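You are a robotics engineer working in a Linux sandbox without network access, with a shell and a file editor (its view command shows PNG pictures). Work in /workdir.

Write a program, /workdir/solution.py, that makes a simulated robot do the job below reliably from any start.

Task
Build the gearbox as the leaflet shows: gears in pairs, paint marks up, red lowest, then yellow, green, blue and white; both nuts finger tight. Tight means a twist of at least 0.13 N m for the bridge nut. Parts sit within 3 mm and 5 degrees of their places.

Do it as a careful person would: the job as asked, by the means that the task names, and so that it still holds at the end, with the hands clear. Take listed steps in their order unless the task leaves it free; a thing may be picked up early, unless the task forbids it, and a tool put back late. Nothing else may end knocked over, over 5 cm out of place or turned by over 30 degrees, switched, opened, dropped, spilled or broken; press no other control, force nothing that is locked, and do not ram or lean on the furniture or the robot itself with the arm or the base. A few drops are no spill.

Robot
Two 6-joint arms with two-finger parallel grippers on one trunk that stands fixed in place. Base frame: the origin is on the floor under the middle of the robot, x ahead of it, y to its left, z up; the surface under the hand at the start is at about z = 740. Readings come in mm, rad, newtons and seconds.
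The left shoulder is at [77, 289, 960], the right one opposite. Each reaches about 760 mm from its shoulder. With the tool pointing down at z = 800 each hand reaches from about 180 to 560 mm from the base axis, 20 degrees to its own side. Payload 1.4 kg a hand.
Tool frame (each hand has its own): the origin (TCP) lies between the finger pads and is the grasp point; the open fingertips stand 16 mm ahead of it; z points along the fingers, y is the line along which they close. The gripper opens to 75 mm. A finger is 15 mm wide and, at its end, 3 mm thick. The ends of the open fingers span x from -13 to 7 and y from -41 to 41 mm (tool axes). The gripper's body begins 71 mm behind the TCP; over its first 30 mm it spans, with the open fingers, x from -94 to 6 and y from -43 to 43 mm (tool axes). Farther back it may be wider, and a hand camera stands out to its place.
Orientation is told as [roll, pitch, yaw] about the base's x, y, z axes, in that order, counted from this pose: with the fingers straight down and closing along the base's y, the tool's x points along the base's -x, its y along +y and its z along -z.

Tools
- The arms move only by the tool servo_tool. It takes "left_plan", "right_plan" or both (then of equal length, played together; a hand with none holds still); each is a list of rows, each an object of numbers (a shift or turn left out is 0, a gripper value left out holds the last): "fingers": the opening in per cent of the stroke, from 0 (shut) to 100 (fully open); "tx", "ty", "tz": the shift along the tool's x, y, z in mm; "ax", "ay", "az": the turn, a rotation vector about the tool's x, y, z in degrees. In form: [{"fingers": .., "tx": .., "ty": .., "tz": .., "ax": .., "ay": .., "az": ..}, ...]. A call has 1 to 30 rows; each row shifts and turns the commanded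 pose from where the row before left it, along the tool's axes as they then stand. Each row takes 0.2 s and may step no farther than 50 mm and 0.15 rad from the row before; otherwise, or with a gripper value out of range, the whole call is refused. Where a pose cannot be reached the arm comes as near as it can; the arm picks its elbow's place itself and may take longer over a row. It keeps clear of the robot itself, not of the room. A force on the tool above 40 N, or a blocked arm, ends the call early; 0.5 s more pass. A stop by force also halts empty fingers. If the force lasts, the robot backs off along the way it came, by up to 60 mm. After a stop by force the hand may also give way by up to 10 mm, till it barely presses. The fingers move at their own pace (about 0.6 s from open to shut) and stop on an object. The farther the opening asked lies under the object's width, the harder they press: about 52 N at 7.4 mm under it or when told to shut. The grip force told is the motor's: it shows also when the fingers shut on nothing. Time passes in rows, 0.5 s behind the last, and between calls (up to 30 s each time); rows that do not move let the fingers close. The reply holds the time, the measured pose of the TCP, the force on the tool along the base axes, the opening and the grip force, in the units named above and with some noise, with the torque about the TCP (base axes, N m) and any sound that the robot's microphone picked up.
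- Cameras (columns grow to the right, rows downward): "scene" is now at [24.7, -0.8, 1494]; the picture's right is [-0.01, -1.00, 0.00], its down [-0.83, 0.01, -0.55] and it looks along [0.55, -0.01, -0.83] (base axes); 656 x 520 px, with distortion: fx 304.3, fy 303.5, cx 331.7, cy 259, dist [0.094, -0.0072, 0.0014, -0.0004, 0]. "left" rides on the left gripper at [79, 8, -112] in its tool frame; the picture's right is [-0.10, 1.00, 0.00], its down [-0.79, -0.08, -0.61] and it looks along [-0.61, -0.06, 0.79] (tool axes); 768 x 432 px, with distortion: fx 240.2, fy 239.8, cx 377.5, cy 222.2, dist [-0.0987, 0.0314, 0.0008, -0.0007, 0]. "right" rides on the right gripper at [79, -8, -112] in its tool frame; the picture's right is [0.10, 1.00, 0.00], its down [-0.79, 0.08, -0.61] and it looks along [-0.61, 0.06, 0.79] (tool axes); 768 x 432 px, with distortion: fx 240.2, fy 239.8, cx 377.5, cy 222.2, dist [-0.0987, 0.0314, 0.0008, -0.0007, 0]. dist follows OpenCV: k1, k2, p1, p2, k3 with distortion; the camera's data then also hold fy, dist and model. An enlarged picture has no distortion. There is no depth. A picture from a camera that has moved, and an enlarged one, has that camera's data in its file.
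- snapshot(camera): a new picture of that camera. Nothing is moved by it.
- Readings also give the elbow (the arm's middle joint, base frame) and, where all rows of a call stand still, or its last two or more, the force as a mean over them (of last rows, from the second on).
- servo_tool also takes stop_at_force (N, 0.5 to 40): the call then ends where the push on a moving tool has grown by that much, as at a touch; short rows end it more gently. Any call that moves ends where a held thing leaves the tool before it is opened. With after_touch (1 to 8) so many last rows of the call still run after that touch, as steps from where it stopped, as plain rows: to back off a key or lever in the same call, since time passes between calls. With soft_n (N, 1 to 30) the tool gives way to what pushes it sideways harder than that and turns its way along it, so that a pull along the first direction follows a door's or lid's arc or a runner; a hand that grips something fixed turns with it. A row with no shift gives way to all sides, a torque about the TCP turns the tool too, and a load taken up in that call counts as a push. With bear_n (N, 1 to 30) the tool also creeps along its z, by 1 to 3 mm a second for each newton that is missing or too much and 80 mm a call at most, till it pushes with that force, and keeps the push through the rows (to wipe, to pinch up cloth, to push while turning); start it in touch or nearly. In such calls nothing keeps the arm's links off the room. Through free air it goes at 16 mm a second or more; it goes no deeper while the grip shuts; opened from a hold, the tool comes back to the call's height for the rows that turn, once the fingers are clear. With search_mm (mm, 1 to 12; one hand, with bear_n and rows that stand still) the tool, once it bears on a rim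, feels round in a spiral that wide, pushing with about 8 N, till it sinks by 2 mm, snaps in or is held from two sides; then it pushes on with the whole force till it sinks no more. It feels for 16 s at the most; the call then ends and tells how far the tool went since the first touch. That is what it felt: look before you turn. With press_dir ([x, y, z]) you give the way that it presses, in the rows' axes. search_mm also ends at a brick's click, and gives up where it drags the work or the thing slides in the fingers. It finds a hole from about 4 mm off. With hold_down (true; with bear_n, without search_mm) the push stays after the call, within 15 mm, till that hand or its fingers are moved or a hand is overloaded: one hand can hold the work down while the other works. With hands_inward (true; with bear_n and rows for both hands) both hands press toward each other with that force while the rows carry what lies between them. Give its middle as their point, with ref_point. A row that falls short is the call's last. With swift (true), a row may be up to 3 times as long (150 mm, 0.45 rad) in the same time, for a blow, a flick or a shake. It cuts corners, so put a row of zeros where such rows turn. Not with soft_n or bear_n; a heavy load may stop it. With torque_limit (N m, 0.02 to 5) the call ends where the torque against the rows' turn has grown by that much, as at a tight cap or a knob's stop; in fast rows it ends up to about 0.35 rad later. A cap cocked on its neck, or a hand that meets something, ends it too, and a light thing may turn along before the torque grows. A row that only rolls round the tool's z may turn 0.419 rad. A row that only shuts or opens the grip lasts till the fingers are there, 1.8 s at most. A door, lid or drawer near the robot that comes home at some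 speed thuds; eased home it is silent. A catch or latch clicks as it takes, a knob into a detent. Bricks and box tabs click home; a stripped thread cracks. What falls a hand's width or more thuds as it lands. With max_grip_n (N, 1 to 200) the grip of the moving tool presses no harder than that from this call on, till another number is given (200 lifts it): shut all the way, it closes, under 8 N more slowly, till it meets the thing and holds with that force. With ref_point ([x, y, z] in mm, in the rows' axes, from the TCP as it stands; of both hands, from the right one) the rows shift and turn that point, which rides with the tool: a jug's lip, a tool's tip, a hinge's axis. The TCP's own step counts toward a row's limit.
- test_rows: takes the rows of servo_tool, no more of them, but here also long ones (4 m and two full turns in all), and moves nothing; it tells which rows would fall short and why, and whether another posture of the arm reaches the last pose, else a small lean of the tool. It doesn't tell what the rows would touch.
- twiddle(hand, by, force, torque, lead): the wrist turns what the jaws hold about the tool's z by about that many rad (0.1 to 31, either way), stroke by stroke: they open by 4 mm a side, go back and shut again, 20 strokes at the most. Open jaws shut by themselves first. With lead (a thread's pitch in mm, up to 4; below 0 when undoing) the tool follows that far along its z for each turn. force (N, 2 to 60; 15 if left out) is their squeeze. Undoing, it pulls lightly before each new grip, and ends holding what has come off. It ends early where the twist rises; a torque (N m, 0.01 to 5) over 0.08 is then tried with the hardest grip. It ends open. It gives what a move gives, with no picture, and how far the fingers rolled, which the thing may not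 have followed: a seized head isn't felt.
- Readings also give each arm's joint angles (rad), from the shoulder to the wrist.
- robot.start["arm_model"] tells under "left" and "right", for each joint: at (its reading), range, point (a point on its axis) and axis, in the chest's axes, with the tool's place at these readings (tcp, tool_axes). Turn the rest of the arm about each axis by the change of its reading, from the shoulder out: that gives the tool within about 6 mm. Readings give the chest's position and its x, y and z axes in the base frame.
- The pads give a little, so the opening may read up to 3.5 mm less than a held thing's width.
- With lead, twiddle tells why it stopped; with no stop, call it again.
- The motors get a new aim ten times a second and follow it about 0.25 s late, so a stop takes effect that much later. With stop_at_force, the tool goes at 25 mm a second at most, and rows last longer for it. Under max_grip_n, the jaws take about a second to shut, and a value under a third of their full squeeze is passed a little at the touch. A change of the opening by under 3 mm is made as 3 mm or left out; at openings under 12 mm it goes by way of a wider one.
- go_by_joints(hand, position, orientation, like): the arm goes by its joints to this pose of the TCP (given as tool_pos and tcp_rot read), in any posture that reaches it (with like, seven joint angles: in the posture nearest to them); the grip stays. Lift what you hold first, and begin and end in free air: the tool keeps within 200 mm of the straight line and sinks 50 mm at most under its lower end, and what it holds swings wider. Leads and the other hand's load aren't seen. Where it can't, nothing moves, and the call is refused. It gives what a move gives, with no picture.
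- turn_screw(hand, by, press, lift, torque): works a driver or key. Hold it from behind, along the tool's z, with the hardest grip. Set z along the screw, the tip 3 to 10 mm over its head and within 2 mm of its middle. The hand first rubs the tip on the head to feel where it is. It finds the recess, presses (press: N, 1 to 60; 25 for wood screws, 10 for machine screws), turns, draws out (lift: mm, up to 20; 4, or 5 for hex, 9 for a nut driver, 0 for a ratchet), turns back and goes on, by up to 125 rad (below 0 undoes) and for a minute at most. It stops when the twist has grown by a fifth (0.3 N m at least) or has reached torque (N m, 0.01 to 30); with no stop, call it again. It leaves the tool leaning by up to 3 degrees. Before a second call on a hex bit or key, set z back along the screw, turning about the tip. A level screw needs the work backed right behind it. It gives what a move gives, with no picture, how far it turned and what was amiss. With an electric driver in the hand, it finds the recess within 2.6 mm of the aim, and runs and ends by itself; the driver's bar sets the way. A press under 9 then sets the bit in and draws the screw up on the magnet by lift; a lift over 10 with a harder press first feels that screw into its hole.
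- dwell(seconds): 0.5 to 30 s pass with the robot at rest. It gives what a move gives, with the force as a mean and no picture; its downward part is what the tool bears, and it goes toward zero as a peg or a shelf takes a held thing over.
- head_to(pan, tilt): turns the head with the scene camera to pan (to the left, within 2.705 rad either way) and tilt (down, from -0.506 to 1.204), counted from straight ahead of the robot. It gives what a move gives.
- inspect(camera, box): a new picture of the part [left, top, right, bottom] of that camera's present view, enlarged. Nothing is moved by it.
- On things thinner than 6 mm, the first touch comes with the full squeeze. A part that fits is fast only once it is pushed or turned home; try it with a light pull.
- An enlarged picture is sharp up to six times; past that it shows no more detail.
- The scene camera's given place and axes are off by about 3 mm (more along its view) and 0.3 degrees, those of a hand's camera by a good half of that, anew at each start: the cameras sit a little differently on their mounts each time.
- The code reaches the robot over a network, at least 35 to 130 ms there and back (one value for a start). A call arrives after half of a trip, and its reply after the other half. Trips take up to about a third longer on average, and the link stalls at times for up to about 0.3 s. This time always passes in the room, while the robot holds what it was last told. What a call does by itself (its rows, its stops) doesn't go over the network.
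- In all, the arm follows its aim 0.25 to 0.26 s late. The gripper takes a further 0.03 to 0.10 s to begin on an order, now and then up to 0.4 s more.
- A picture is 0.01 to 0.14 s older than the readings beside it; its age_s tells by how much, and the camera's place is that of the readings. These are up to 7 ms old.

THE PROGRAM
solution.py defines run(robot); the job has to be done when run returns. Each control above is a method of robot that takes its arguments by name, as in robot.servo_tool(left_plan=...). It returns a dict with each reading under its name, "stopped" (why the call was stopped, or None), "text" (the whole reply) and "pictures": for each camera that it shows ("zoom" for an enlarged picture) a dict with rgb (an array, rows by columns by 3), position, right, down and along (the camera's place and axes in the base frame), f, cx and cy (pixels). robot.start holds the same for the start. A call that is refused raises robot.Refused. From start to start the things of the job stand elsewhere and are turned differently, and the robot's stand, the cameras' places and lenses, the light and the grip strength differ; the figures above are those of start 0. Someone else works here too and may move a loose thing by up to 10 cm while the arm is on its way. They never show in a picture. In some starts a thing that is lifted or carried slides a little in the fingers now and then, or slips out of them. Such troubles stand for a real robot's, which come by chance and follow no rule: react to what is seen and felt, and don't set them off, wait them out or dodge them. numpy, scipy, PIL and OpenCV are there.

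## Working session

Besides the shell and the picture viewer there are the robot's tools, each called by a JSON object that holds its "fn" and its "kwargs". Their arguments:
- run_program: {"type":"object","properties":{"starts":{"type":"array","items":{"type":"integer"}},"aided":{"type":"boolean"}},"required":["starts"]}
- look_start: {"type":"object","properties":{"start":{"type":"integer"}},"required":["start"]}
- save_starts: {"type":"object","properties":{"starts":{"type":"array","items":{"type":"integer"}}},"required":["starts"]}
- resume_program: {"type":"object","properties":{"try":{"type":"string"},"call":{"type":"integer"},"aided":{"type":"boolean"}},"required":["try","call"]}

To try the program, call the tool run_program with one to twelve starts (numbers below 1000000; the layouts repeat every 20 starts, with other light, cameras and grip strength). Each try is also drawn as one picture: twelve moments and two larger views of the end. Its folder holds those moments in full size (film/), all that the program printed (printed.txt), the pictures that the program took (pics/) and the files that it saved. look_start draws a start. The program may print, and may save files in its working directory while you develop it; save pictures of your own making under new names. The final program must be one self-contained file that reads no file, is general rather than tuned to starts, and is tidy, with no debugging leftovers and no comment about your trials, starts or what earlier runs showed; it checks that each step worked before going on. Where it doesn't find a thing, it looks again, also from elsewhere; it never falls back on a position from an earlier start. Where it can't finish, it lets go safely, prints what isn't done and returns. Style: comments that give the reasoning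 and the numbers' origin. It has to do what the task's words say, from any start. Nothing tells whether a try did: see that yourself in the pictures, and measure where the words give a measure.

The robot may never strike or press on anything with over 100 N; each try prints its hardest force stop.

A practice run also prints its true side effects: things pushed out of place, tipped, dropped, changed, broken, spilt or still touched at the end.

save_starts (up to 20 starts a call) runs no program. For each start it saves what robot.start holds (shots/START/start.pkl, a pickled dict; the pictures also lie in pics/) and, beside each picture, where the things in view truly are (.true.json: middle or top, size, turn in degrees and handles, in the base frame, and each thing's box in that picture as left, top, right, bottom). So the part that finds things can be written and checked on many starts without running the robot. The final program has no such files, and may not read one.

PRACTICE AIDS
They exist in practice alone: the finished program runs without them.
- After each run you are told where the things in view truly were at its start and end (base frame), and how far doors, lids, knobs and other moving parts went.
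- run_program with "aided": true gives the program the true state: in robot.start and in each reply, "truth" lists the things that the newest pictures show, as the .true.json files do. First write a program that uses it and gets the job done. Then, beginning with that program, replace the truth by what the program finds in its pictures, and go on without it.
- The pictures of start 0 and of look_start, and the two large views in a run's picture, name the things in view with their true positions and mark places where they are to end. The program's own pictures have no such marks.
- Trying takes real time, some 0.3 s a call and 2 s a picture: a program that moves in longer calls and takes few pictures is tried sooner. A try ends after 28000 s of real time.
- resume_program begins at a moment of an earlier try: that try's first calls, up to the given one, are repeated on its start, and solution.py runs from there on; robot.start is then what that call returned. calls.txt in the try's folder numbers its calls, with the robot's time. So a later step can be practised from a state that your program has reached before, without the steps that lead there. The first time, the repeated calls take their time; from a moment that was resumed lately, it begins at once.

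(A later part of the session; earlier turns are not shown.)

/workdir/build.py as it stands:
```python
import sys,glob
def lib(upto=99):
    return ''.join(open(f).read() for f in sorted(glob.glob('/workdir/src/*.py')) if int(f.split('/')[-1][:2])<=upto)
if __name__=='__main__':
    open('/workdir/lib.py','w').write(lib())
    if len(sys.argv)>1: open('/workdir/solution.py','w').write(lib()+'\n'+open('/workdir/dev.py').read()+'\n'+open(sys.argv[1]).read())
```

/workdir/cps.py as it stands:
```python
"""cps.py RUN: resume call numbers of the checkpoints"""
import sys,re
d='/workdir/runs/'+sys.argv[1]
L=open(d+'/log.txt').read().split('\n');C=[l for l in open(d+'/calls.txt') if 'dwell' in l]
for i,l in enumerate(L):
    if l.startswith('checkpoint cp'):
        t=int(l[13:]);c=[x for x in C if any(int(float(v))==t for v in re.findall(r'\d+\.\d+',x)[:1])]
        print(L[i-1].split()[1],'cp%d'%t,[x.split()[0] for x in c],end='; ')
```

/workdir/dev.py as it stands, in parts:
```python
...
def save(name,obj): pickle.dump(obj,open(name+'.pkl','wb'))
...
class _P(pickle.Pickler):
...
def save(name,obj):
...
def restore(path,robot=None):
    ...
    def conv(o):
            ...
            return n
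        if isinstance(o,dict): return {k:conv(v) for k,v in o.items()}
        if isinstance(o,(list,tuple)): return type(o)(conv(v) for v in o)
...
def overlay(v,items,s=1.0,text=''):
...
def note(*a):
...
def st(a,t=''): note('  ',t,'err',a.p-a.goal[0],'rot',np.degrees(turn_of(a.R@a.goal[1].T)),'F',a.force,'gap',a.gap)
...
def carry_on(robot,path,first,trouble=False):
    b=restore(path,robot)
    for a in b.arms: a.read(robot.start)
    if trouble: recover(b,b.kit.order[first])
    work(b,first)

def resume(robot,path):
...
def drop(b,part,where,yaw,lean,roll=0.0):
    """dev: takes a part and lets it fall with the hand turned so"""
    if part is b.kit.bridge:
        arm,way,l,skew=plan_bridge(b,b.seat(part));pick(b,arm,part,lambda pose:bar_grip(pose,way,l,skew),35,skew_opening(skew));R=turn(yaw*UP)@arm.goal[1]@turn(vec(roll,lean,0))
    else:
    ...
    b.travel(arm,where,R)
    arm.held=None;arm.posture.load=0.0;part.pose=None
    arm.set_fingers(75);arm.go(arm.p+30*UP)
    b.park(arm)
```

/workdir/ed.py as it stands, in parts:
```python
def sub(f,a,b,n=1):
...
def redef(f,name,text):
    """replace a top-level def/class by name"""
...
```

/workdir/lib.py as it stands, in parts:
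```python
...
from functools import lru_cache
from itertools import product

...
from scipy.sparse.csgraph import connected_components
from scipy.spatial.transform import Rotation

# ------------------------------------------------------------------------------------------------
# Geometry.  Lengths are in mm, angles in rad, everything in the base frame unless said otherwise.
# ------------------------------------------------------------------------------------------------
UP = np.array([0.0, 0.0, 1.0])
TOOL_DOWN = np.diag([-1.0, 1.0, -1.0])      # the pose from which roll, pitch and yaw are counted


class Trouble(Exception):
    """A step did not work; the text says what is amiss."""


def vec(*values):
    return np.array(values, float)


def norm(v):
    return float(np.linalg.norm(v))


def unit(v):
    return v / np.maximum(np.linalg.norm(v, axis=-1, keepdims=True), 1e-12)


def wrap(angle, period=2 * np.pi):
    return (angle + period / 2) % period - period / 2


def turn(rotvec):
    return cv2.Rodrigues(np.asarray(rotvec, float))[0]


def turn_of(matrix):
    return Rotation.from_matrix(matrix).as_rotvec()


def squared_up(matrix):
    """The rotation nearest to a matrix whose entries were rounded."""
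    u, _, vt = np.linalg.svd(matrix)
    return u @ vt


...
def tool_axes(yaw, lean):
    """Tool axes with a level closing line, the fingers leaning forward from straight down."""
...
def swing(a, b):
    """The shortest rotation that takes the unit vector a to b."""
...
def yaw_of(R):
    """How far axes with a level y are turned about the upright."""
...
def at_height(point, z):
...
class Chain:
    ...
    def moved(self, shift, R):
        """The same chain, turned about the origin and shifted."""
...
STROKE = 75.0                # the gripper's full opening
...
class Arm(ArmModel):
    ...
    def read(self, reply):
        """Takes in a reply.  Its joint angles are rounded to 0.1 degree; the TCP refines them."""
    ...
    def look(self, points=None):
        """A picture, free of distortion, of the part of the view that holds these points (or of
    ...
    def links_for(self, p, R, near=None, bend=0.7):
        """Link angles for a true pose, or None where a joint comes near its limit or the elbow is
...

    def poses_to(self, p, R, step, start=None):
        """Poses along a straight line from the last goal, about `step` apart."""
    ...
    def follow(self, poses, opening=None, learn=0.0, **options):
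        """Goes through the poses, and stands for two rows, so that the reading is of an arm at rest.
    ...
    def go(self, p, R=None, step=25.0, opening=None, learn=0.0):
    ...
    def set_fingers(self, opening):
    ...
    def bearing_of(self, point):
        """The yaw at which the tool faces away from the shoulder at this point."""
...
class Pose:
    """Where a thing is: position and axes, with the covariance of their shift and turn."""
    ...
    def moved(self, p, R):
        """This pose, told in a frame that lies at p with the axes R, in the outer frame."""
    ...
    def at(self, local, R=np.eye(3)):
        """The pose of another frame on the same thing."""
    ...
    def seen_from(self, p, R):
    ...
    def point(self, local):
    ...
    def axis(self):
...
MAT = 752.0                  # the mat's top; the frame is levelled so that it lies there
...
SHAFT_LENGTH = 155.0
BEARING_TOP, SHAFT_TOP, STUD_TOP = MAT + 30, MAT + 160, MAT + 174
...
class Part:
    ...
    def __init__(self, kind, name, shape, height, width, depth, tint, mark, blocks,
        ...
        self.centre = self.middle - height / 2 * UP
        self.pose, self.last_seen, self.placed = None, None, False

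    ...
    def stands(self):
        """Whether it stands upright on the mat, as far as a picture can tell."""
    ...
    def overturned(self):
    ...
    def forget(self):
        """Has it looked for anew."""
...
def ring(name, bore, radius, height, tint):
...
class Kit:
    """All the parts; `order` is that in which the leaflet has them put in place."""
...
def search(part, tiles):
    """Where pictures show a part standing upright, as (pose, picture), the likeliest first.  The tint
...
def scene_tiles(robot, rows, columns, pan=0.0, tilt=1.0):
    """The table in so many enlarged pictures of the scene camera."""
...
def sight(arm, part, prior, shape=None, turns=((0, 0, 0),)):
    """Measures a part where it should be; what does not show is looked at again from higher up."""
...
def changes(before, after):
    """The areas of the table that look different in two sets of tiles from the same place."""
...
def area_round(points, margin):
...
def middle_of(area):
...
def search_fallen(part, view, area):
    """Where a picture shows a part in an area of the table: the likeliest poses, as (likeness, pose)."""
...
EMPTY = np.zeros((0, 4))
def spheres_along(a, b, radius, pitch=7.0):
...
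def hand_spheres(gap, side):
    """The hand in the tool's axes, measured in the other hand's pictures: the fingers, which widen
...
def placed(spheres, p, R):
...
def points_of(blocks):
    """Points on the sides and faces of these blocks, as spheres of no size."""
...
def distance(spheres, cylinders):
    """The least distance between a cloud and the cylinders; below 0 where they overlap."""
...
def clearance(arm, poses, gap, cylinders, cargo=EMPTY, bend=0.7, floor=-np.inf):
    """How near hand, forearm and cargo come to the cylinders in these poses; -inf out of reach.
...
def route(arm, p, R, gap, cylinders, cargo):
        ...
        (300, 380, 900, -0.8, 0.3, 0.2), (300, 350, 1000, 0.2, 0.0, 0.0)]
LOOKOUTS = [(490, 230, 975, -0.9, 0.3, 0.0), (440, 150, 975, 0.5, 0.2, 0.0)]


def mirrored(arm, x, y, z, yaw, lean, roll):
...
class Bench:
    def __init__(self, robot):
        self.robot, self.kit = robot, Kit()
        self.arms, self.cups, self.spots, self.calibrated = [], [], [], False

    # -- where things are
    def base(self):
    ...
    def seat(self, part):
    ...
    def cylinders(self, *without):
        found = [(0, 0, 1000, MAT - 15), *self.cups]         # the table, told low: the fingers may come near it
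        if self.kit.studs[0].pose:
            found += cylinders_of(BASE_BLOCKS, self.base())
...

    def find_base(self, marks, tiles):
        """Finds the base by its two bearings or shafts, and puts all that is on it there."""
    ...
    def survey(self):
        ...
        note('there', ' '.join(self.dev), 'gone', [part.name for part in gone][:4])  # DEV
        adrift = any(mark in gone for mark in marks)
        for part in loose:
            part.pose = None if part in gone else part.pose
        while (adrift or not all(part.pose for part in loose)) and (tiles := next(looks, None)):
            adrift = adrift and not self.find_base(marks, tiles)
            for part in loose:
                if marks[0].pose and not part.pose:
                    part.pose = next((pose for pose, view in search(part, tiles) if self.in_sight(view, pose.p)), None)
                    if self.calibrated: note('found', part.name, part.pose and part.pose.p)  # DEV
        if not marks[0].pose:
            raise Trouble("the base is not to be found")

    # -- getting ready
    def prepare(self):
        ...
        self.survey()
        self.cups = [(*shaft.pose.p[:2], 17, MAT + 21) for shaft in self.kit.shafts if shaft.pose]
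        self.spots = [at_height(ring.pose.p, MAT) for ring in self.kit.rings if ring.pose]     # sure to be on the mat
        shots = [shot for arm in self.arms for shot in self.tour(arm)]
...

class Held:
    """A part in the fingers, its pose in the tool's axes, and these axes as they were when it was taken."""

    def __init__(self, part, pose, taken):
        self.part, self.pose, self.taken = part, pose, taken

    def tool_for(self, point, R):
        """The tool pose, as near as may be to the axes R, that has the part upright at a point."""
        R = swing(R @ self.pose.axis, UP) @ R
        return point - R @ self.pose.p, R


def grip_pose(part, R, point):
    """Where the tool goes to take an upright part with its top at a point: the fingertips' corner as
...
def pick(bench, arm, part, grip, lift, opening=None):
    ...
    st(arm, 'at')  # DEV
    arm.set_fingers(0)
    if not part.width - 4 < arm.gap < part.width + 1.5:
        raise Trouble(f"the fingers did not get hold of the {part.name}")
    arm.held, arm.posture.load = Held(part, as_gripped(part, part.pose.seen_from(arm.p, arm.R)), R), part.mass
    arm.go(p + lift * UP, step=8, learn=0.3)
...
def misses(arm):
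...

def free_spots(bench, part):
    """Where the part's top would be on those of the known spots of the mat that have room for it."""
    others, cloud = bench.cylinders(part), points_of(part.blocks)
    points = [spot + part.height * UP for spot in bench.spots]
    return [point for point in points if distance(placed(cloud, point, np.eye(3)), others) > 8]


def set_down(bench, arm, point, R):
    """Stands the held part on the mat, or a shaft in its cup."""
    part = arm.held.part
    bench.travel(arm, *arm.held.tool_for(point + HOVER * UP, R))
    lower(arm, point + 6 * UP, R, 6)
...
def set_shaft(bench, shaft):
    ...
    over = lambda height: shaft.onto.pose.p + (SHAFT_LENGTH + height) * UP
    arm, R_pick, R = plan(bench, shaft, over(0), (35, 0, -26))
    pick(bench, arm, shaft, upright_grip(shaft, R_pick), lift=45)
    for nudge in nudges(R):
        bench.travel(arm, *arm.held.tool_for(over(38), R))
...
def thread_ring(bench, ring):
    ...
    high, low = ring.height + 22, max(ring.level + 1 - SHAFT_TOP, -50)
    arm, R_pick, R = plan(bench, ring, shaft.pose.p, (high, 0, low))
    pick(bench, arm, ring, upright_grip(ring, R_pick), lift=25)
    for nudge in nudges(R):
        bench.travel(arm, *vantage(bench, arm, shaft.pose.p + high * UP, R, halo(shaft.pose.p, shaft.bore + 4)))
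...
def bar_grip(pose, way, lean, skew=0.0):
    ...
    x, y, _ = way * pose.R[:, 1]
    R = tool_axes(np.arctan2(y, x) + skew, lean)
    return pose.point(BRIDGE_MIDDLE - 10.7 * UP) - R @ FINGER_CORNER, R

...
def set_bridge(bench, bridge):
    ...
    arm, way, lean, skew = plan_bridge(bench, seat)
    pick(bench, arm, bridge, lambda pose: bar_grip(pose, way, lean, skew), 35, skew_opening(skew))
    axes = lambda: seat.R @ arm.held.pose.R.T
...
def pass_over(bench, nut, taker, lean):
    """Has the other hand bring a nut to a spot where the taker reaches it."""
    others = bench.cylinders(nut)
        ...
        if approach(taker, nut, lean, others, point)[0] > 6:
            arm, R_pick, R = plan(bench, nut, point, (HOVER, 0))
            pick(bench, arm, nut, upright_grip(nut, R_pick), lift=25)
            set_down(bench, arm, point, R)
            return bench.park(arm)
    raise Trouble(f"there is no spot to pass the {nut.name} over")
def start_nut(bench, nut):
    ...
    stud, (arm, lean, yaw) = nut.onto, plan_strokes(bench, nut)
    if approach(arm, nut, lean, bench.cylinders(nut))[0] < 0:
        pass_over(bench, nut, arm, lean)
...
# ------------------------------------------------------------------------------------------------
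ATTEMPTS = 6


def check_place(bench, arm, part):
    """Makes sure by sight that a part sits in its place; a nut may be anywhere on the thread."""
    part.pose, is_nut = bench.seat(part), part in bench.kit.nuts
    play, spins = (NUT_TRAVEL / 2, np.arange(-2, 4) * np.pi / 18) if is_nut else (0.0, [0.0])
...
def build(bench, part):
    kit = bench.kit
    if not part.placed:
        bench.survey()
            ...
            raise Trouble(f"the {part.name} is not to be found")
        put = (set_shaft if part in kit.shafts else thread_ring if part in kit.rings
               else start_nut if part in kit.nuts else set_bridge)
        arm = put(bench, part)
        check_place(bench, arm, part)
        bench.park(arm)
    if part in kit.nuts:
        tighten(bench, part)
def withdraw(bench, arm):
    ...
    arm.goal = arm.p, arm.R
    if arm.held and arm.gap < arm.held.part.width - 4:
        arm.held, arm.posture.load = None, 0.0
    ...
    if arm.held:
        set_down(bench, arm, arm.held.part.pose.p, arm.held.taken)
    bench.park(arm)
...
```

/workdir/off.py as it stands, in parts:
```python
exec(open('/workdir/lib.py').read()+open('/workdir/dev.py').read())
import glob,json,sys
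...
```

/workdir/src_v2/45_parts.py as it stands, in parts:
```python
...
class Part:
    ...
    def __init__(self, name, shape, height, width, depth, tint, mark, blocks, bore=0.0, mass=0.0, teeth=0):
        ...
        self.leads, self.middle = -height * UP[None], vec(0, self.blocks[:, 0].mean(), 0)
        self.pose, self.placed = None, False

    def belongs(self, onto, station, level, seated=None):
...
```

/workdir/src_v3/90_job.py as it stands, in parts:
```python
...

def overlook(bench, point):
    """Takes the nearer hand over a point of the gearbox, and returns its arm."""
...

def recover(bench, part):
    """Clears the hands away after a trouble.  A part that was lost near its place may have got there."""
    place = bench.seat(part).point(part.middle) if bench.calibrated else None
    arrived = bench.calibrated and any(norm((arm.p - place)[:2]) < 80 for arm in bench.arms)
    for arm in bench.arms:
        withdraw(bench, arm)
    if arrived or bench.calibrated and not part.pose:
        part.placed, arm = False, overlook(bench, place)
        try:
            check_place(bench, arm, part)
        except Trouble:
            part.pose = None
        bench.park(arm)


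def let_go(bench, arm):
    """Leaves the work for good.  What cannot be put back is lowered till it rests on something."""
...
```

View /workdir/pics/m.png

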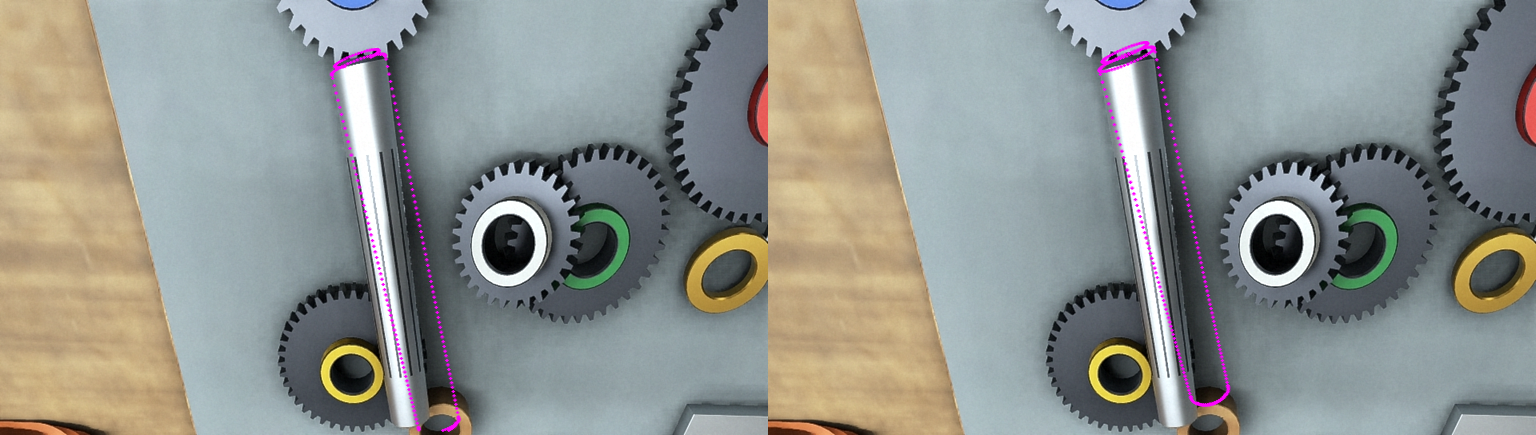

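```bash
cd /workdir; cat > /tmp/e2.py <<'EOF'
import sys; sys.path.insert(0,'/workdir')
from ed import *
# ---- bench
sub('60','''        self.arms, self.cups, self.spots, self.calibrated = [], [], [], False
''','''        self.arms, self.cups, self.spots, self.calibrated = [], [], [], False
        self.reference = None        # the last tiles in which every part was accounted for
''')
sub('60','''    def find_base(self''','''    def overlook(self, point, least_lean=0.0, aside=0.0):
        """Points a hand at a point from over the gearbox's height, and returns its arm."""
        options, cylinders = [], self.cylinders()
        over = lambda R: (point + R[:, 2] * (STUD_TOP + HOVER - point[2]) / R[2, 2], R)
        for lean, arm in product([lean for lean in LEANS if lean >= least_lean], self.arms):
            room, yaw = best_yaw(arm, yaws_round(arm.bearing_of(point) + aside),
                                 lambda yaw: [over(tool_axes(yaw, lean))], STROKE, cylinders, point)
            options.append((room - 10 * lean + 0.01 * arm.side * point[1], room, arm, over(tool_axes(yaw, lean))))
        _, room, arm, pose = max(options, key=lambda option: option[0])
        if room < 0:
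            raise Trouble("no hand reaches a place to look from")
        self.travel(arm, *pose, opening=STROKE)
        return arm

    def locate(self, part, changed):
        """Looks closely for a part, which may lie any way, where the table has changed and where the
        part was last seen.  Its empty place has changed too, so the farthest area comes first."""
        was, found = part.last_seen, [(0.3, None)]
        changed = sorted(changed, key=lambda area: -norm(middle_of(area) - was)) + [area_round([was], 20)]
        others = [other.pose.point(other.centre) for other in self.kit.parts if other.pose]
        for viewpoint, area in product(VIEWPOINTS, changed):
            arm = self.overlook(middle_of(area), *viewpoint)
            view = arm.look(list(product(area[:2] + vec(-25, 25), area[2:] + vec(-25, 25), (MAT, MAT + 40))))
            self.park(arm)
            found += [(value, pose) for value, pose in search_fallen(part, view, area)
                      if np.linalg.norm(others - pose.point(part.centre), axis=1).min() > 10]
            value, part.pose = max(found, key=lambda f: f[0])
            located(part, view, area, viewpoint, value)  # DEV
            if value > 0.45:     # a part gives 0.4 to 0.7, other things under 0.35
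                break
        if part.pose and part.stands():
            part.pose = Pose(at_height(part.pose.p, MAT + part.height), turn(yaw_of(part.pose.R) * UP))

    def find_base(self''')
sub('60','''LOOKOUTS = [(490, 230, 975, -0.9, 0.3, 0.0), (440, 150, 975, 0.5, 0.2, 0.0)]
''','''LOOKOUTS = [(490, 230, 975, -0.9, 0.3, 0.0), (440, 150, 975, 0.5, 0.2, 0.0)]
VIEWPOINTS = [(0.0, 0.0), (0.45, 0.8), (0.45, -0.8)]     # lean and yaw: from above, and from each side
''')
sub('60','''        adrift = any(mark in gone for mark in marks)
        for part in loose:
            part.pose = None if part in gone else part.pose
        while (adrift or not all(part.pose for part in loose)) and (tiles := next(looks, None)):
            adrift = adrift and not self.find_base(marks, tiles)
            for part in loose:
                if marks[0].pose and not part.pose:
                    part.pose = next((pose for pose, view in search(part, tiles) if self.in_sight(view, pose.p)), None)
                    if self.calibrated: note('found', part.name, part.pose and part.pose.p)  # DEV
        if not marks[0].pose:
            raise Trouble("the base is not to be found")
''','''        adrift, gone = any(mark in gone for mark in marks), [part for part in loose if part in gone]
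        for part in gone:
            part.forget()
        for part in gone:
            if self.calibrated and part.last_seen is not None:
                self.locate(part, changes(self.reference, tiles))
        while (adrift or not all(part.pose for part in loose)) and (look := next(looks, None)):
            adrift = adrift and not self.find_base(marks, look)
            for part in loose:
                if marks[0].pose and not part.pose:
                    part.pose = next((pose for pose, view in search(part, look) if self.in_sight(view, pose.p)), None)
                    if self.calibrated: note('found', part.name, part.pose and part.pose.p)  # DEV
        if not marks[0].pose:
            raise Trouble("the base is not to be found")
        if self.reference is None or all(part.pose for part in loose):
            self.reference = tiles
''')
sub('60','''        self.cups = [(*shaft.pose.p[:2], 17, MAT + 21) for shaft in self.kit.shafts if shaft.pose]
''','''        self.cups = {shaft: shaft.pose.p for shaft in self.kit.shafts if shaft.pose}
''')
sub('60','''        self.arms, self.cups, self.spots, self.calibrated = [], [], [], False
''','''        self.arms, self.cups, self.spots, self.calibrated = [], {}, [], False
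''')
sub('60','''        found = [(0, 0, 1000, MAT - 15), *self.cups]         # the table, told low: the fingers may come near it
''','''        found = [(0, 0, 1000, MAT - 15)]         # the table, told low: the fingers may come near it
        found += [(x, y, 17, MAT + 21) for x, y, _ in self.cups.values()]
''')
# ---- job
s=open('/workdir/src/90_job.py').read()
a=s.index('def overlook(');b=s.index('def recover(')
open('/workdir/src/90_job.py','w').write(s[:a]+s[b:])
redef('90','recover','''
def recover(bench, part):
    """Clears the hands away after a trouble.  A part that was lost near its place may have got there;
    else it has to be found anew."""
    place = bench.seat(part).point(part.middle) if bench.calibrated else None
    arrived = bench.calibrated and any(norm((arm.p - place)[:2]) < 80 for arm in bench.arms)
    for arm in bench.arms:
        withdraw(bench, arm)
    if arrived or bench.calibrated and not part.pose:
        part.placed, arm = False, bench.overlook(place)
        with suppress(Trouble):
            check_place(bench, arm, part)
        bench.park(arm)
    if not part.placed:
        part.forget()
''')
open('/workdir/dev.py','a').write('''
_L=[0]
def located(part,view,area,viewpoint,value):
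    _L[0]+=1;os.makedirs('loc',exist_ok=True)
    pose=part.pose
    note('locate',_L[0],part.name,np.round(area),viewpoint,'%.2f'%value,pose and pose.point(part.centre),pose and 'tilt %.0f'%np.degrees(np.arccos(pose.axis[2])))
    save('loc/%03d'%_L[0],(part.name,view,area))
    cv2.imwrite('loc/%03d.jpg'%_L[0],overlay(view,[(part.whole,pose)] if pose else [],1,'%d %s %.2f'%(_L[0],part.name,value)))
def refresh(b):
    """dev: an old checkpoint's state in the present classes"""
    K=Kit()
    for new,old in zip(K.parts,b.kit.parts): new.pose,new.placed,new.last_seen=old.pose,old.placed,getattr(old,'last_seen',None)
    if isinstance(b.cups,list): b.cups={s:vec(*c[:2],MAT+SHAFT_LENGTH) for s,c in zip(K.shafts,b.cups)}
    else: b.cups={K.shafts[k]:p for k,p in enumerate(b.cups.values())}
    b.kit=K;b.reference=getattr(b,'reference',None);b.dev=[]
    return b
''')
s=open('/workdir/dev.py').read()
s=s.replace("b=restore(path,robot)\n","b=refresh(restore(path,robot))\n")
s=s.replace("    if trouble: recover(b,b.kit.order[first])","    if b.reference is None and not trouble: b.reference=scene_tiles(robot,1,2)\n    if trouble: recover(b,b.kit.order[first])")
s=s.replace("if isinstance(o,dict): return {k:conv(v) for k,v in o.items()}","if isinstance(o,dict): return {k:conv(v) for k,v in o.items()}")
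open('/workdir/dev.py','w').write(s)
EOF
python3 /tmp/e2.py; grep -n "cups" src/*; python3 cps.py 040_start42 | head -3; python3 - <<'EOF'
import json
t=json.load(open('/workdir/shots/0/pics/000_scene.true.json'))['things']
for x in t[:40]: print({k:v for k,v in x.items() if k!='box'}) if 'shaft' in x['name'] or 'cup' in x['name'] else None
EOF
```

```text
src/60_bench.py:35:        self.arms, self.cups, self.spots, self.calibrated = [], {}, [], False
src/60_bench.py:53:        found += [(x, y, 17, MAT + 21) for x, y, _ in self.cups.values()]
src/60_bench.py:182:        self.cups = {shaft: shaft.pose.p for shaft in self.kit.shafts if shaft.pose}
0 cp1 ['1']; 1 cp268 ['167']; 2 cp317 ['198']; 3 cp368 ['229']; 4 cp416 ['259']; 5 cp466 ['288']; 6 cp521 ['324']; 7 cp572 ['353']; 8 cp626 ['387']; 9 cp676 ['419']; 10 cp729 ['450']; 11 cp785 ['484']; 12 cp842 ['520']; 13 cp899 ['557']; 14 cp950 ['591']; 15 cp1002 ['622']; 16 cp1052 ['654']; 17 cp1124 ['698']; 18 cp1544 ['858']; {'name': 'thin gear shaft', 'centre': [590.0, 225.0, 829.0], 'size': [17.0, 17.0, 155.0], 'yaw': -90.0, 'tilt': 0, 'foot_top_z': [752.0, 907.0]}
{'name': 'small shaft sleeve', 'centre': [355.0, 0.0, 758.0], 'size': [28.0, 28.0, 12.0], 'yaw': -90.0, 'tilt': 0, 'foot_top_z': [752.0, 764.0]}
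{'name': 'thick gear shaft', 'centre': [590.0, -295.0, 829.0], 'size': [22.0, 22.0, 155.0], 'yaw': -90.0, 'tilt': 0, 'foot_top_z': [752.0, 907.0]}
{'name': 'large shaft sleeve', 'centre': [355.0, -60.0, 758.0], 'size': [33.0, 33.0, 12.0], 'yaw': -90.0, 'tilt': 0, 'foot_top_z': [752.0, 764.0]}
```

```bash
cd /workdir; cat > /tmp/e3.py <<'EOF'
import sys; sys.path.insert(0,'/workdir')
from ed import *
sub('45','self.pose, self.last_seen, self.placed = None, None, False','self.pose, self.placed = None, False\n        self.first_seen = self.last_seen = None')
sub('60','''        self.arms, self.cups, self.spots, self.calibrated = [], {}, [], False
''','''        self.arms, self.calibrated = [], False
''')
sub('60','''        found += [(x, y, 17, MAT + 21) for x, y, _ in self.cups.values()]
''','''        found += [(*shaft.first_seen[:2], 17, MAT + 21)      # the cups that the shafts stand in
                  for shaft in self.kit.shafts if shaft.first_seen is not None]
''')
sub('60','''        self.cups = {shaft: shaft.pose.p for shaft in self.kit.shafts if shaft.pose}
        self.spots = [at_height(ring.pose.p, MAT) for ring in self.kit.rings if ring.pose]     # sure to be on the mat
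''','''        for part in self.kit.order:
            part.first_seen = part.pose.p if part.pose else None
''')
redef('65','Held','''
class Held:
    """A part in the fingers: its pose in the tool's axes, the fingers' gap, and the pose in which this
    hand can put it back, if it has one."""

    def __init__(self, part, pose, gap, home=None):
        self.part, self.pose, self.gap, self.home = part, pose, gap, home

    def tool_for(self, point, R):
        """The tool pose, as near as may be to the axes R, that has the part upright at a point."""
        R = swing(R @ self.pose.axis, UP) @ R
        return point - R @ self.pose.p, R
''')
redef('65','column','''
def column(pose, heights, way=UP):
    """A tool pose raised by these heights, square to its closing line, so that the fingers pass freely."""
    p, R = pose
    return [(p + height * unit(way - (way @ R[:, 1]) * R[:, 1]), R) for height in heights]
''')
redef('65','pick','''
def close_on(arm, part, width):
    arm.set_fingers(0)
    if not width - 4 < arm.gap < width + 2:      # the pads give a little
        raise Trouble(f"the fingers did not get hold of the {part.name}")


def pick(bench, arm, part, grip, lift, width=None, opening=None):
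    """Looks at a part from close by, takes it and lifts it; `grip` gives the tool's pose for it."""
    width = width or part.width
    opening = opening or min(width + 16, STROKE)
    bench.travel(arm, *column(grip(part.pose), [HOVER])[0], opening=opening)
    tilt = 0.012 if part.stands() else 0.03
    poses = column(grip(sight(arm, part, Pose(part.pose.p, part.pose.R, (5, 5, 80 * tilt), tilt, 0.04))), (10, 0))
    if clearance(arm, poses, opening, bench.cylinders(part), bend=0.55) < -4:
        raise Trouble(f"the hand has no room to take the {part.name} where it now is")
    p, R = poses[1]
    arm.go(*poses[0], step=8, learn=0.6)
    arm.go(p, step=4)
    if arm.p[2] > p[2] + 1:
        arm.go(p - 0.5 * UP, learn=0.6)
    st(arm, 'at')  # DEV
    close_on(arm, part, width)
    pose = part.pose.seen_from(p, R) if part.overturned() else as_gripped(part, part.pose.seen_from(arm.p, arm.R))
    arm.held, arm.posture.load = Held(part, pose, arm.gap, pose.moved(p, R)), part.mass
    arm.go(p + lift * UP, step=8, learn=0.3)
    if not part.overturned():
        check_hold(arm)
''')
redef('65','release','''
def release(arm, rise, way=UP):
    """Opens the fingers a little, and takes the hand up and away."""
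    arm.held, arm.posture.load = None, 0.0
    arm.set_fingers(arm.gap + 11)
    arm.go(*arm.goal)
    arm.go(*column(arm.goal, [rise], way)[0], step=12)
''')
redef('65','free_spots','''
def free_spots(bench, part):
    """Where the part's top would be on those spots that have room for it: a shaft's in its cup, the
    others' between two places where rings have stood, which is sure to be on the mat."""
    if part.kind == "shaft":
        return [part.first_seen]
    others, cloud = bench.cylinders(part), points_of(part.blocks)
    spots = [ring.first_seen for ring in bench.kit.rings if ring.first_seen is not None]
    points = [at_height((a + b) / 2, MAT + part.height) for a, b in combinations_with_replacement(spots, 2)]
    return [point for point in points if distance(placed(cloud, point, np.eye(3)), others) > 12]
''')
redef('65','set_down','''
def set_down(bench, arm, pose):
    """Brings the held part to rest in a pose on the mat, or a shaft in its cup."""
    R = pose.R @ arm.held.pose.R.T
    p = pose.p - R @ arm.held.pose.p
    bench.travel(arm, p + HOVER * UP, R)
    arm.go(p + 6 * UP, step=6)
    arm.go(p - 1.5 * UP, step=2)
    if misses(arm)[:, 2].max() > 10:
        feel(arm, 5)
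    arm.held.part.pose = pose
    release(arm, HOVER)


def stand_up(bench, arm, point, R):
    """Stands the held part at a point, with the tool's axes as near as may be to R."""
    set_down(bench, arm, Pose(point, arm.held.tool_for(point, R)[1] @ arm.held.pose.R))


def put_back(bench, arm):
    """Puts a held part where this hand took it from, or else on a free spot."""
    if arm.held.home:
        return set_down(bench, arm, arm.held.home)
    part, lean = arm.held.part, np.arccos(-arm.held.pose.axis[2])
    for point in free_spots(bench, part):
        room, R = approach(arm, part, lean, bench.cylinders(part), point)
        if room > 6:
            return stand_up(bench, arm, point, R)
    raise Trouble(f"there is no spot to put the {part.name} down")
''')
sub('10','from itertools import product','from itertools import combinations_with_replacement, product')
open('/workdir/src/67_righting.py','w').write('''

# ------------------------------------------------------------------------------------------------
# Taking up a part that has fallen.  One that leans is taken by its top as it is.  One that lies on
# its side or its face is taken round the waist, and handed to the other hand with its top first.
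# Grips are told here as the tool's pose in the part's own frame.
# ------------------------------------------------------------------------------------------------
PAD = vec(1, 0, 11)                  # the middle of the pads' ends, in the tool's axes
WAISTS = {"shaft": -SHAFT_LENGTH / 2, "ring": -6.0, "gear": -13.0, "nut": -12.0}     # the nut's is its flange
# Over the gearbox both wrists have the most freedom when the part's top points across the robot,
# level or a little up, and straight across or a little toward it: these two angles.
MEETING, MEETING_ANGLES = vec(450, 0, 1020), ((0.0, 0.0), (0.0, 0.5), (0.45, 0.5))
SPINS = np.arange(24) * np.pi / 12


def fixed(grip):
    """The function that gives the tool's pose for a grip from the part's pose."""
    return lambda pose: (pose.point(grip[0]), pose.R @ grip[1])


def top_grips(part, lean):
    return [grip_pose(part, tool_axes(spin, lean), np.zeros(3)) for spin in SPINS[::4 if part.kind == "nut" else 1]]


def waist_grips(part):
    """The width that the fingers meet, and the grips.  Of a gear that is too wide for them they take
    the wall between its bore and its teeth, with just their tips in the bore."""
    outer = part.teeth + 1.5 if part.kind == "gear" else part.blocks[0, 1]
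    width, waist, aside = 2 * outer, WAISTS[part.kind], [0.0]
    if width > STROKE - 3:
        width, waist, aside = outer - part.bore + 2, waist - 5, np.outer((1, -1), vec(0, (outer + part.bore - 2) / 2, 0))
    axes = [tool_axes(spin, lean) for spin, lean in product(SPINS, np.pi + 0.15 * np.arange(-13, 14))]
    return width, [(waist * UP - R @ (PAD + shift), R) for R, shift in product(axes, aside)]


def ranked(arm, part, grips, width, others):
    """Those grips that an arm has reach and room for, with a merit for room and an easy posture."""
    options, gap = [], min(width + 16, STROKE)
    for grip in grips:
        p, R = fixed(grip)(part.pose)
        strain = norm(turn_of(R @ tool_axes(arm.bearing_of(p), 0.3).T))
        if R[2, 2] < -0.65 and strain < 1.9 and placed(hand_spheres(round(gap), arm.side), p, R)[:, 2].min() > MAT:
            room = min(clearance(arm, column((p, R), (HOVER, 15, 0)), gap, others), ROOMY)
            options += [(room - 4 * strain, grip)] if room > 0 else []
    return options


def hands_apart(giver, taker, part, given, width, taken):
    """How near the hands come to each other, and to the taker's line of sight, with these two grips."""
    giving, eye = placed(hand_spheres(round(width), giver.side), *given), taken[0] + taken[1] @ taker.mount[0]
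    taking = np.vstack([placed(hand_spheres(round(part.width + 12), taker.side), *pose) for pose in column(taken, (0, 20))]
                       + [spheres_along(eye + HOVER * UP, 15 * UP, 5)])
    return (cdist(giving[:, :3], taking[:, :3]) - giving[:, 3:] - taking[:, 3]).min()


def meetings(bench, giver, taker, part, given, width, lean):
    """The part's poses in the air at which the taker can get it by its top, each with that grip; the
    ones come first that keep the hands apart and the joints from their limits."""
    others, options = bench.cylinders(part), []
    tops = [(hands_apart(giver, taker, part, given, width, top), top) for top in top_grips(part, lean)]
    for (rise, back), spin in product(MEETING_ANGLES, SPINS):
        axis = vec(-np.sin(back), taker.side * np.cos(back), np.tan(rise))
        pose = Pose(MEETING, swing(UP, unit(axis)) @ turn(spin * UP))
        ease = giver.ease(*fixed(given)(pose))
        if ease > 0 and clearance(giver, [fixed(given)(pose)], width, others) > 10:
            for apart, top in tops:
                poses = column(fixed(top)(pose), (0, 2 * HOVER), pose.axis)
                least = min(ease, *(taker.ease(*end) for end in poses)) if apart > 0 else 0
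                if least > 0 and clearance(taker, poses, STROKE, others) > 10:
                    options.append((min(apart, 8) + 15 * min(least, 0.4), pose, top))
    return [option[1:] for option in sorted(options, key=lambda option: -option[0])]


def take_over(giver, taker, part, top):
    """Has the taker, which is lined up before the part, take it from the giver."""
    # Each arm errs in its own way, and the part may have swung between the giver's pads.
    waist, known = WAISTS[part.kind] * UP, giver.held.pose.moved(giver.p, giver.R)
    prior = Pose(known.point(waist), known.R, 4, 0.05, 0.1).at(-waist)
    pose = sight(taker, part, prior, part.shape, np.outer((0, 0.12, -0.12), giver.R[:, 1]))
    note('handed', pose.p - known.p, np.degrees(turn_of(pose.R @ known.R.T)))  # DEV
    for height, step in ((10, 8), (0, 4)):
        taker.go(*column(fixed(top)(pose), [height], pose.axis)[0], step=step, learn=0.6)
    st(taker, 'at')  # DEV
    close_on(taker, part, part.width)
    taker.held, giver.held = Held(part, as_gripped(part, pose.seen_from(taker.p, taker.R)), taker.gap), None
    # The weight is shifted before the giver opens, or the soft arms would jump.
    for arm, load in ((taker, part.mass), (giver, 0.0)):
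        arm.posture.load = load
        arm.go(*arm.goal)


def hand_over(bench, giver, taker, part, given, width, options):
    """Takes a part by its waist, and passes it to the taker at the first meeting that is to be reached."""
    pick(bench, giver, part, fixed(given), 45, width)
    for pose, top in options[:6]:
        with suppress(Trouble):
            far, near = column(fixed(top)(pose), (2 * HOVER, HOVER), pose.axis)
            ways = (route(giver, *fixed(given)(pose), width, *bench.around(giver)),
                    route(taker, *far, STROKE, bench.cylinders(part), EMPTY))
            break
    else:
        raise Trouble(f"the hands find no way to pass the {part.name} over")
    giver.follow(ways[0], learn=0.6)
    taker.follow(ways[1], part.width + 12, learn=0.6)
    try:
        taker.go(*near, step=10, learn=0.6)
        take_over(giver, taker, part, top)
    except Trouble:
        if not taker.held:
            taker.set_fingers(part.width + 12)
            taker.go(*far, step=10)
        raise
    giver.set_fingers(width + 24)
    giver.go(giver.goal[0] - 45 * giver.R[:, 2], step=8)
    giver.go(giver.goal[0] - 50 * pose.axis, step=15)
    bench.park(giver)
    check_hold(taker)


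def take_fallen(bench, part, target, heights):
    """Gets a fallen part into a hand that can hold it upright at these heights over a target.  Returns
    the arm and its axes for that."""
    others = bench.cylinders(part)
    # Each arm's leans that have room at the target, with its axes there.
    holds = {arm: [(lean, R) for lean in LEANS for room, R in [approach(arm, part, lean, others, target, heights)]
                   if room >= 0] for arm in bench.arms}
    if not part.overturned():
        options = [(merit - 5 * lean, arm, grip, R) for arm in bench.arms for lean, R in holds[arm]
                   for merit, grip in ranked(arm, part, top_grips(part, lean), part.width, others)]
        if options:
            _, arm, grip, R = max(options, key=lambda option: option[0])
            note('top grip', arm.name, '%.1f' % _, len(options))  # DEV
            pick(bench, arm, part, fixed(grip), 45)
            return arm, R
    else:
        width, grips = waist_grips(part)
        # A hand that comes from the underside leaves the more room for the other.
        options = [(merit + 6 * grip[1][2, 2], giver, taker, grip) for giver, taker in (bench.arms, bench.arms[::-1])
                   if holds[taker] for merit, grip in ranked(giver, part, grips, width, others)]
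        for _, giver, taker, grip in sorted(options, key=lambda option: -option[0])[:12]:
            lean, R = min(holds[taker], key=lambda hold: abs(hold[0] - 0.55))
            note('waist grip', giver.name, '%.1f' % _, len(options), lean, grip[1][:, 2], '%.0f' % time.process_time())  # DEV
            if found := meetings(bench, giver, taker, part, grip, width, lean):
                hand_over(bench, giver, taker, part, grip, width, found)
                return taker, R
    raise Trouble(f"no hand has room and reach for the {part.name} as it lies")


def fetch(bench, part, target, heights, lift):
    """Gets a part into a hand that can hold it upright at these heights over a target.  Returns the arm
    and its axes for that."""
    if not part.stands():
        return take_fallen(bench, part, target, heights)
    arm, R_pick, R = plan(bench, part, target, heights)
    pick(bench, arm, part, upright_grip(part, R_pick), lift)
    return arm, R
''')
sub('10','from scipy.spatial.transform','from scipy.spatial.distance import cdist\nfrom scipy.spatial.transform')
sub('27','''    def poses_to(self''','''    def ease(self, p, R):
        """How far the joints stay from their limits in a true pose; 0 out of reach."""
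        q = self.links_for(p, R)
        return 0.0 if q is None else min(np.abs(q[:, None] - self.chain.limits).min(), q[2] - 0.5)

    def poses_to(self''')
sub('70','''    arm, R_pick, R = plan(bench, shaft, over(0), (35, 0, -26))
    pick(bench, arm, shaft, upright_grip(shaft, R_pick), lift=45)
''','''    arm, R = fetch(bench, shaft, over(0), (35, 0, -26), lift=45)
''')
sub('70','''    arm, R_pick, R = plan(bench, ring, shaft.pose.p, (high, 0, low))
    pick(bench, arm, ring, upright_grip(ring, R_pick), lift=25)
''','''    arm, R = fetch(bench, ring, shaft.pose.p, (high, 0, low), lift=25)
''')
sub('70','''    R = tool_axes(np.arctan2(y, x) + skew, lean)
''','''    R = swing(UP, pose.axis) @ tool_axes(np.arctan2(y, x) + skew, lean)
''')
sub('70','35, skew_opening(skew))','35, opening=skew_opening(skew))')
sub('75','''            arm, R_pick, R = plan(bench, nut, point, (HOVER, 0))
            pick(bench, arm, nut, upright_grip(nut, R_pick), lift=25)
            set_down(bench, arm, point, R)
''','''            arm, R = fetch(bench, nut, point, (HOVER, 0), lift=25)
            stand_up(bench, arm, point, R)
''')
sub('75','"""Has the other hand bring a nut to a spot where the taker reaches it."""','"""Stands a nut on a spot where the taker reaches it."""')
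sub('75','    if approach(arm, nut, lean, bench.cylinders(nut))[0] < 0:','    if not nut.stands() or approach(arm, nut, lean, bench.cylinders(nut))[0] < 0:')
sub('75','''    arm.set_fingers(0)
    if not nut.width - 4 < arm.gap < nut.width + 3:
        raise Trouble(f"the fingers did not get hold of the {nut.name}")
''','''    close_on(arm, nut, nut.width + 0.7)      # the pads may meet the flats a little askew
''')
sub('90','arm.gap < arm.held.part.width - 4','arm.gap < arm.held.gap - 4')
sub('90','        set_down(bench, arm, arm.held.part.pose.p, arm.held.taken)','        put_back(bench, arm)')
sub('90','''        put = (set_shaft if part in kit.shafts else thread_ring if part in kit.rings
               else start_nut if part in kit.nuts else set_bridge)
        arm = put(bench, part)
''','''        arm = STEPS[part.kind](bench, part)
''')
sub('90','    kit = bench.kit\n','')
sub('90','    if part in kit.nuts:','    if part.kind == "nut":')
sub('90','part in bench.kit.nuts','part.kind == "nut"')
sub('90','ATTEMPTS = 6\n','STEPS = {"shaft": set_shaft, "ring": thread_ring, "gear": thread_ring, "bridge": set_bridge, "nut": start_nut}\nATTEMPTS = 6\n')
s=open('/workdir/dev.py').read()
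a=s.index("    if isinstance(b.cups,list)");e=s.index("    b.kit=K;")
s=s[:a]+'''    for new,old in zip(K.parts,b.kit.parts): new.first_seen=getattr(old,'first_seen',None)
    if hasattr(b,'cups'):
        for p,c in zip(K.shafts,b.cups): p.first_seen=vec(*c[:2],MAT+SHAFT_LENGTH)
        for p,c in zip(K.rings,b.spots): p.first_seen=c+p.height*UP
        del b.cups
'''+s[e:]
s=s.replace("35,skew_opening(skew))","35,opening=skew_opening(skew))").replace("part.pose=None\n    arm.set_fingers(75)","part.forget()\n    arm.set_fingers(75)")
open('/workdir/dev.py','w').write(s)
EOF
python3 /tmp/e3.py; python3 build.py; cat > t49.py <<'EOF'
exec(open('off.py').read())
b=refresh(restore('runs/040_start42/cp268.pkl'));N={p.name:p for p in b.kit.parts}
def note(*a): print('   ',*a)
def pick(*a,**k): print('   pick')
def hand_over(bench,giver,taker,part,given,width,options):
    pose,top=options[0];print('   meet',len(options),pose.axis,'apart %.1f'%hands_apart(giver,taker,part,given,width,top),'ease',giver.ease(*fixed(given)(pose)),taker.ease(*fixed(top)(pose)))
    giver.goal=column(fixed(given)(part.pose),[45])[0];giver.held=Held(part,part.pose.seen_from(*fixed(given)(part.pose)),width)
    for k,(pose,top) in enumerate(options[:6]):
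        try:
            far,near=column(fixed(top)(pose),(70,35),pose.axis)
            w=route(giver,*fixed(given)(pose),width,*bench.around(giver)),route(taker,*far,STROKE,bench.cylinders(part),EMPTY);print('   route',k,len(w[0]),len(w[1]));break
        except Trouble as t: print('   ',t)
    giver.held=None;giver.goal=giver.parking
def lie(part,xy,tilt,az):
    R=turn(az*UP)@turn(vec(0,tilt,0));z=MAT-((points_of(part.blocks)[:,:3]-part.centre)@R[2]).min()
    return Pose(vec(*xy,z)-R@part.centre,R)
for name,xy,tilt,az in [('thick shaft',(500,-330),np.pi/2,0.3),('thick shaft',(450,-250),np.pi/2,1.6),('white bright gear',(440,150),np.pi,0),('red dark gear',(420,-200),np.pi,0),('yellow bright gear',(440,150),0.55,1),('yellow bright gear',(440,150),0.55,3),
    ('nut by the thin shaft',(430,330),1.78,0),('nut by the thin shaft',(430,330),1.78,1.6),('nut by the thin shaft',(430,330),1.78,3.1),('nut by the thin shaft',(430,330),np.pi,3.1),('thin sleeve',(430,330),np.pi/2,2)]:
    part=N[name];old=part.pose;keep={}
    part.pose=lie(part,xy,tilt,az)
    for o in b.kit.order:
        if o is not part and not o.placed and o.pose and norm((o.pose.p-vec(*xy,0))[:2])<100: keep[o]=o.pose;o.pose=None
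    t0=time.process_time();print(name,tilt,az)
    try:
        if part.kind=='shaft': take_fallen(b,part,part.onto.pose.p+SHAFT_LENGTH*UP,(35,0,-26))
        elif part.kind=='nut': take_fallen(b,part,vec(360,120,MAT+13),(35,0))
        else: take_fallen(b,part,at_height(part.onto.onto.pose.p,SHAFT_TOP),(part.height+22,0,-50))
    except Trouble as t: print('   ',t)
    print('    %.0fs'%(time.process_time()-t0));part.pose=old
    for o,p in keep.items(): o.pose=p
EOF
python3 t49.py
```

```text
thick shaft 1.5707963267948966 0.3
    waist grip right 13.8 10 0.55 [0.68 0.   0.73] 2
   meet 95 [0. 1. 0.] apart 40.2 ease 0.5090789915713256 0.4672439703879112
   route 0 23 20
    7s
thick shaft 1.5707963267948966 1.6
    waist grip right 10.1 20 0.55 [0.68 0.   0.73] 8
   meet 95 [0. 1. 0.] apart 40.2 ease 0.5090789915713256 0.4672439703879112
   route 0 18 20
    7s
white bright gear 3.141592653589793 0
    waist grip left 15.6 82 0.55 [-0.49 -0.28  0.83] 18
   meet 67 [ 0. -1.  0.] apart 11.6 ease 0.439312483533181 0.4573637468863656
   route 0 22 20
    9s
red dark gear 3.141592653589793 0
    waist grip right 17.5 167 0.55 [-0.29  0.08  0.96] 29
   meet 35 [0. 1. 0.] apart 15.0 ease 0.41794622756295285 0.4537848051024451
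   route 0 21 20
    9s
yellow bright gear 0.55 1
    top grip left 8.1 46
   pick
    2s
yellow bright gear 0.55 3
    top grip right 7.2 34
   pick
    1s
nut by the thin shaft 1.78 0
    waist grip left 15.1 24 0.55 [0.68 0.   0.73] 37
   meet 27 [ 0. -1.  0.] apart 3.1 ease 1.0225555755698497 0.45847224624305305
   route 0 22 20
    3s
nut by the thin shaft 1.78 1.6
    waist grip left 10.9 53 0.55 [0.55 0.15 0.83] 41
   meet 26 [ 0. -1.  0.] apart 3.7 ease 0.2886613612489306 0.4584722462430535
   route 0 39 20
    4s
nut by the thin shaft 1.78 3.1
    waist grip left 12.5 21 0.55 [ 0.87 -0.    0.5 ] 44
   meet 27 [-0.43 -0.79  0.43] apart 6.3 ease 0.47443250488557265 0.6563040846140453
   route 0 18 17
    4s
nut by the thin shaft 3.141592653589793 3.1
    waist grip left 17.2 128 0.55 [ 0.3  -0.    0.96] 49
   meet 11 [ 0. -1.  0.] apart 1.8 ease 0.48934074908581193 0.45847224624305194
   route 0 20 20
    5s
thin sleeve 1.5707963267948966 2
    waist grip left 9.0 19 0.55 [ 0.9  -0.24  0.36] 52
   meet 114 [-0.43 -0.79  0.43] apart 7.4 ease 0.42651432092367925 0.7116991149291358
   route 0 38 16
    9s
```

```bash
cd /workdir; cat >> dev.py <<'EOF'

def practise(b,first,last,drops):
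    """dev: the job from first to last, letting these parts fall once: index -> (where, yaw, lean, roll)"""
    global build
    real=build
    def build(bench,part):
        k=bench.kit.order.index(part)
        if k>last: raise SystemExit
        if k in drops:
            bench.survey();where,*rest=drops.pop(k);drop(bench,part,vec(*where),*rest)
            t=bench.robot.snapshot(camera='scene').get('truth') or []
            t=t['things'] if isinstance(t,dict) else t
            note('DROPPED',[(x['name'],x['centre'],x['tilt']) for x in t if x.get('tilt',0)>2])
            raise Trouble('dropped')
        real(bench,part)
    try: work(b,first)
    except SystemExit: pass
EOF
cat > e28.py <<'EOF'
def run(robot):
    b=resume(robot,'/workdir/runs/040_start42/cp268.pkl')
    practise(b,1,5,{1:((500,-230,960),0.1,0.7),2:((400,100,880),0,1.3),4:((460,200,880),0.1,1.4),5:((440,-230,900),0,1.45)})
EOF
python3 build.py e28.py
```

```text
(no output)
```

{"fn": "resume_program", "kwargs": {"try": "040_start42", "call": 167, "aided": true}}

```text
start 42: the program ran to its end; ended at 1366 s after 452 calls; force stops 0; side effects: none; picture: runs/043_start42/film.png
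truly, at the start (base frame, mm): thin gear shaft middle [590.0, 225.0, 829.0], turned -90.0 degrees; small thrust collar middle [360.0, 65.0, 756.0], turned -90.0 degrees; red marked bright gear middle [495.0, 240.0, 761.0], turned -90.0 degrees; yellow marked bright gear middle [375.0, 150.0, 761.0], turned -90.0 degrees; green marked bright gear middle [585.0, 150.0, 761.0], turned -90.0 degrees; blue marked bright gear middle [485.0, 160.0, 761.0], turned -90.0 degrees; white marked bright gear middle [390.0, 250.0, 761.0], turned -90.0 degrees; small shaft sleeve middle [355.0, 0.0, 758.0], turned -90.0 degrees; thick gear shaft middle [590.0, -295.0, 829.0], turned -90.0 degrees; large thrust collar middle [360.0, -125.0, 756.0], turned -90.0 degrees; red marked dark gear middle [375.0, -225.0, 761.0], turned -90.0 degrees; yellow marked dark gear middle [510.0, -355.0, 761.0], turned -90.0 degrees; green marked dark gear middle [490.0, -235.0, 761.0], turned -90.0 degrees; blue marked dark gear middle [395.0, -345.0, 761.0], turned -90.0 degrees; white marked dark gear middle [587.0, -210.0, 761.0], turned -90.0 degrees; large shaft sleeve middle [355.0, -60.0, 758.0], turned -90.0 degrees
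truly, at the end (base frame, mm): thin gear shaft middle [475.0, 8.0, 834.0], turned -118.0 degrees; small thrust collar middle [475.0, 8.0, 786.0], turned -72.0 degrees; red marked bright gear middle [475.0, 8.0, 799.0], turned -13.0 degrees; yellow marked bright gear middle [375.0, 150.0, 761.0], turned -90.0 degrees; green marked bright gear middle [585.0, 150.0, 761.0], turned -90.0 degrees; blue marked bright gear middle [485.0, 160.0, 761.0], turned -90.0 degrees; white marked bright gear middle [390.0, 250.0, 761.0], turned -90.0 degrees; small shaft sleeve middle [355.0, 0.0, 758.0], turned -90.0 degrees; thick gear shaft middle [475.0, -54.0, 834.0], turned -151.0 degrees; large thrust collar middle [475.0, -54.0, 786.0], turned -60.0 degrees; red marked dark gear middle [475.0, -54.0, 799.0], turned 175.0 degrees; yellow marked dark gear middle [510.0, -355.0, 761.0], turned -90.0 degrees; green marked dark gear middle [482.0, -238.0, 761.0], turned -90.0 degrees; blue marked dark gear middle [395.0, -345.0, 761.0], turned -90.0 degrees; white marked dark gear middle [587.0, -210.0, 761.0], turned -90.0 degrees; large shaft sleeve middle [355.0, -60.0, 758.0], turned -90.0 degrees
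thick shaft: dropped
thin collar: dropped
red bright gear: dropped
red dark gear: dropped
```

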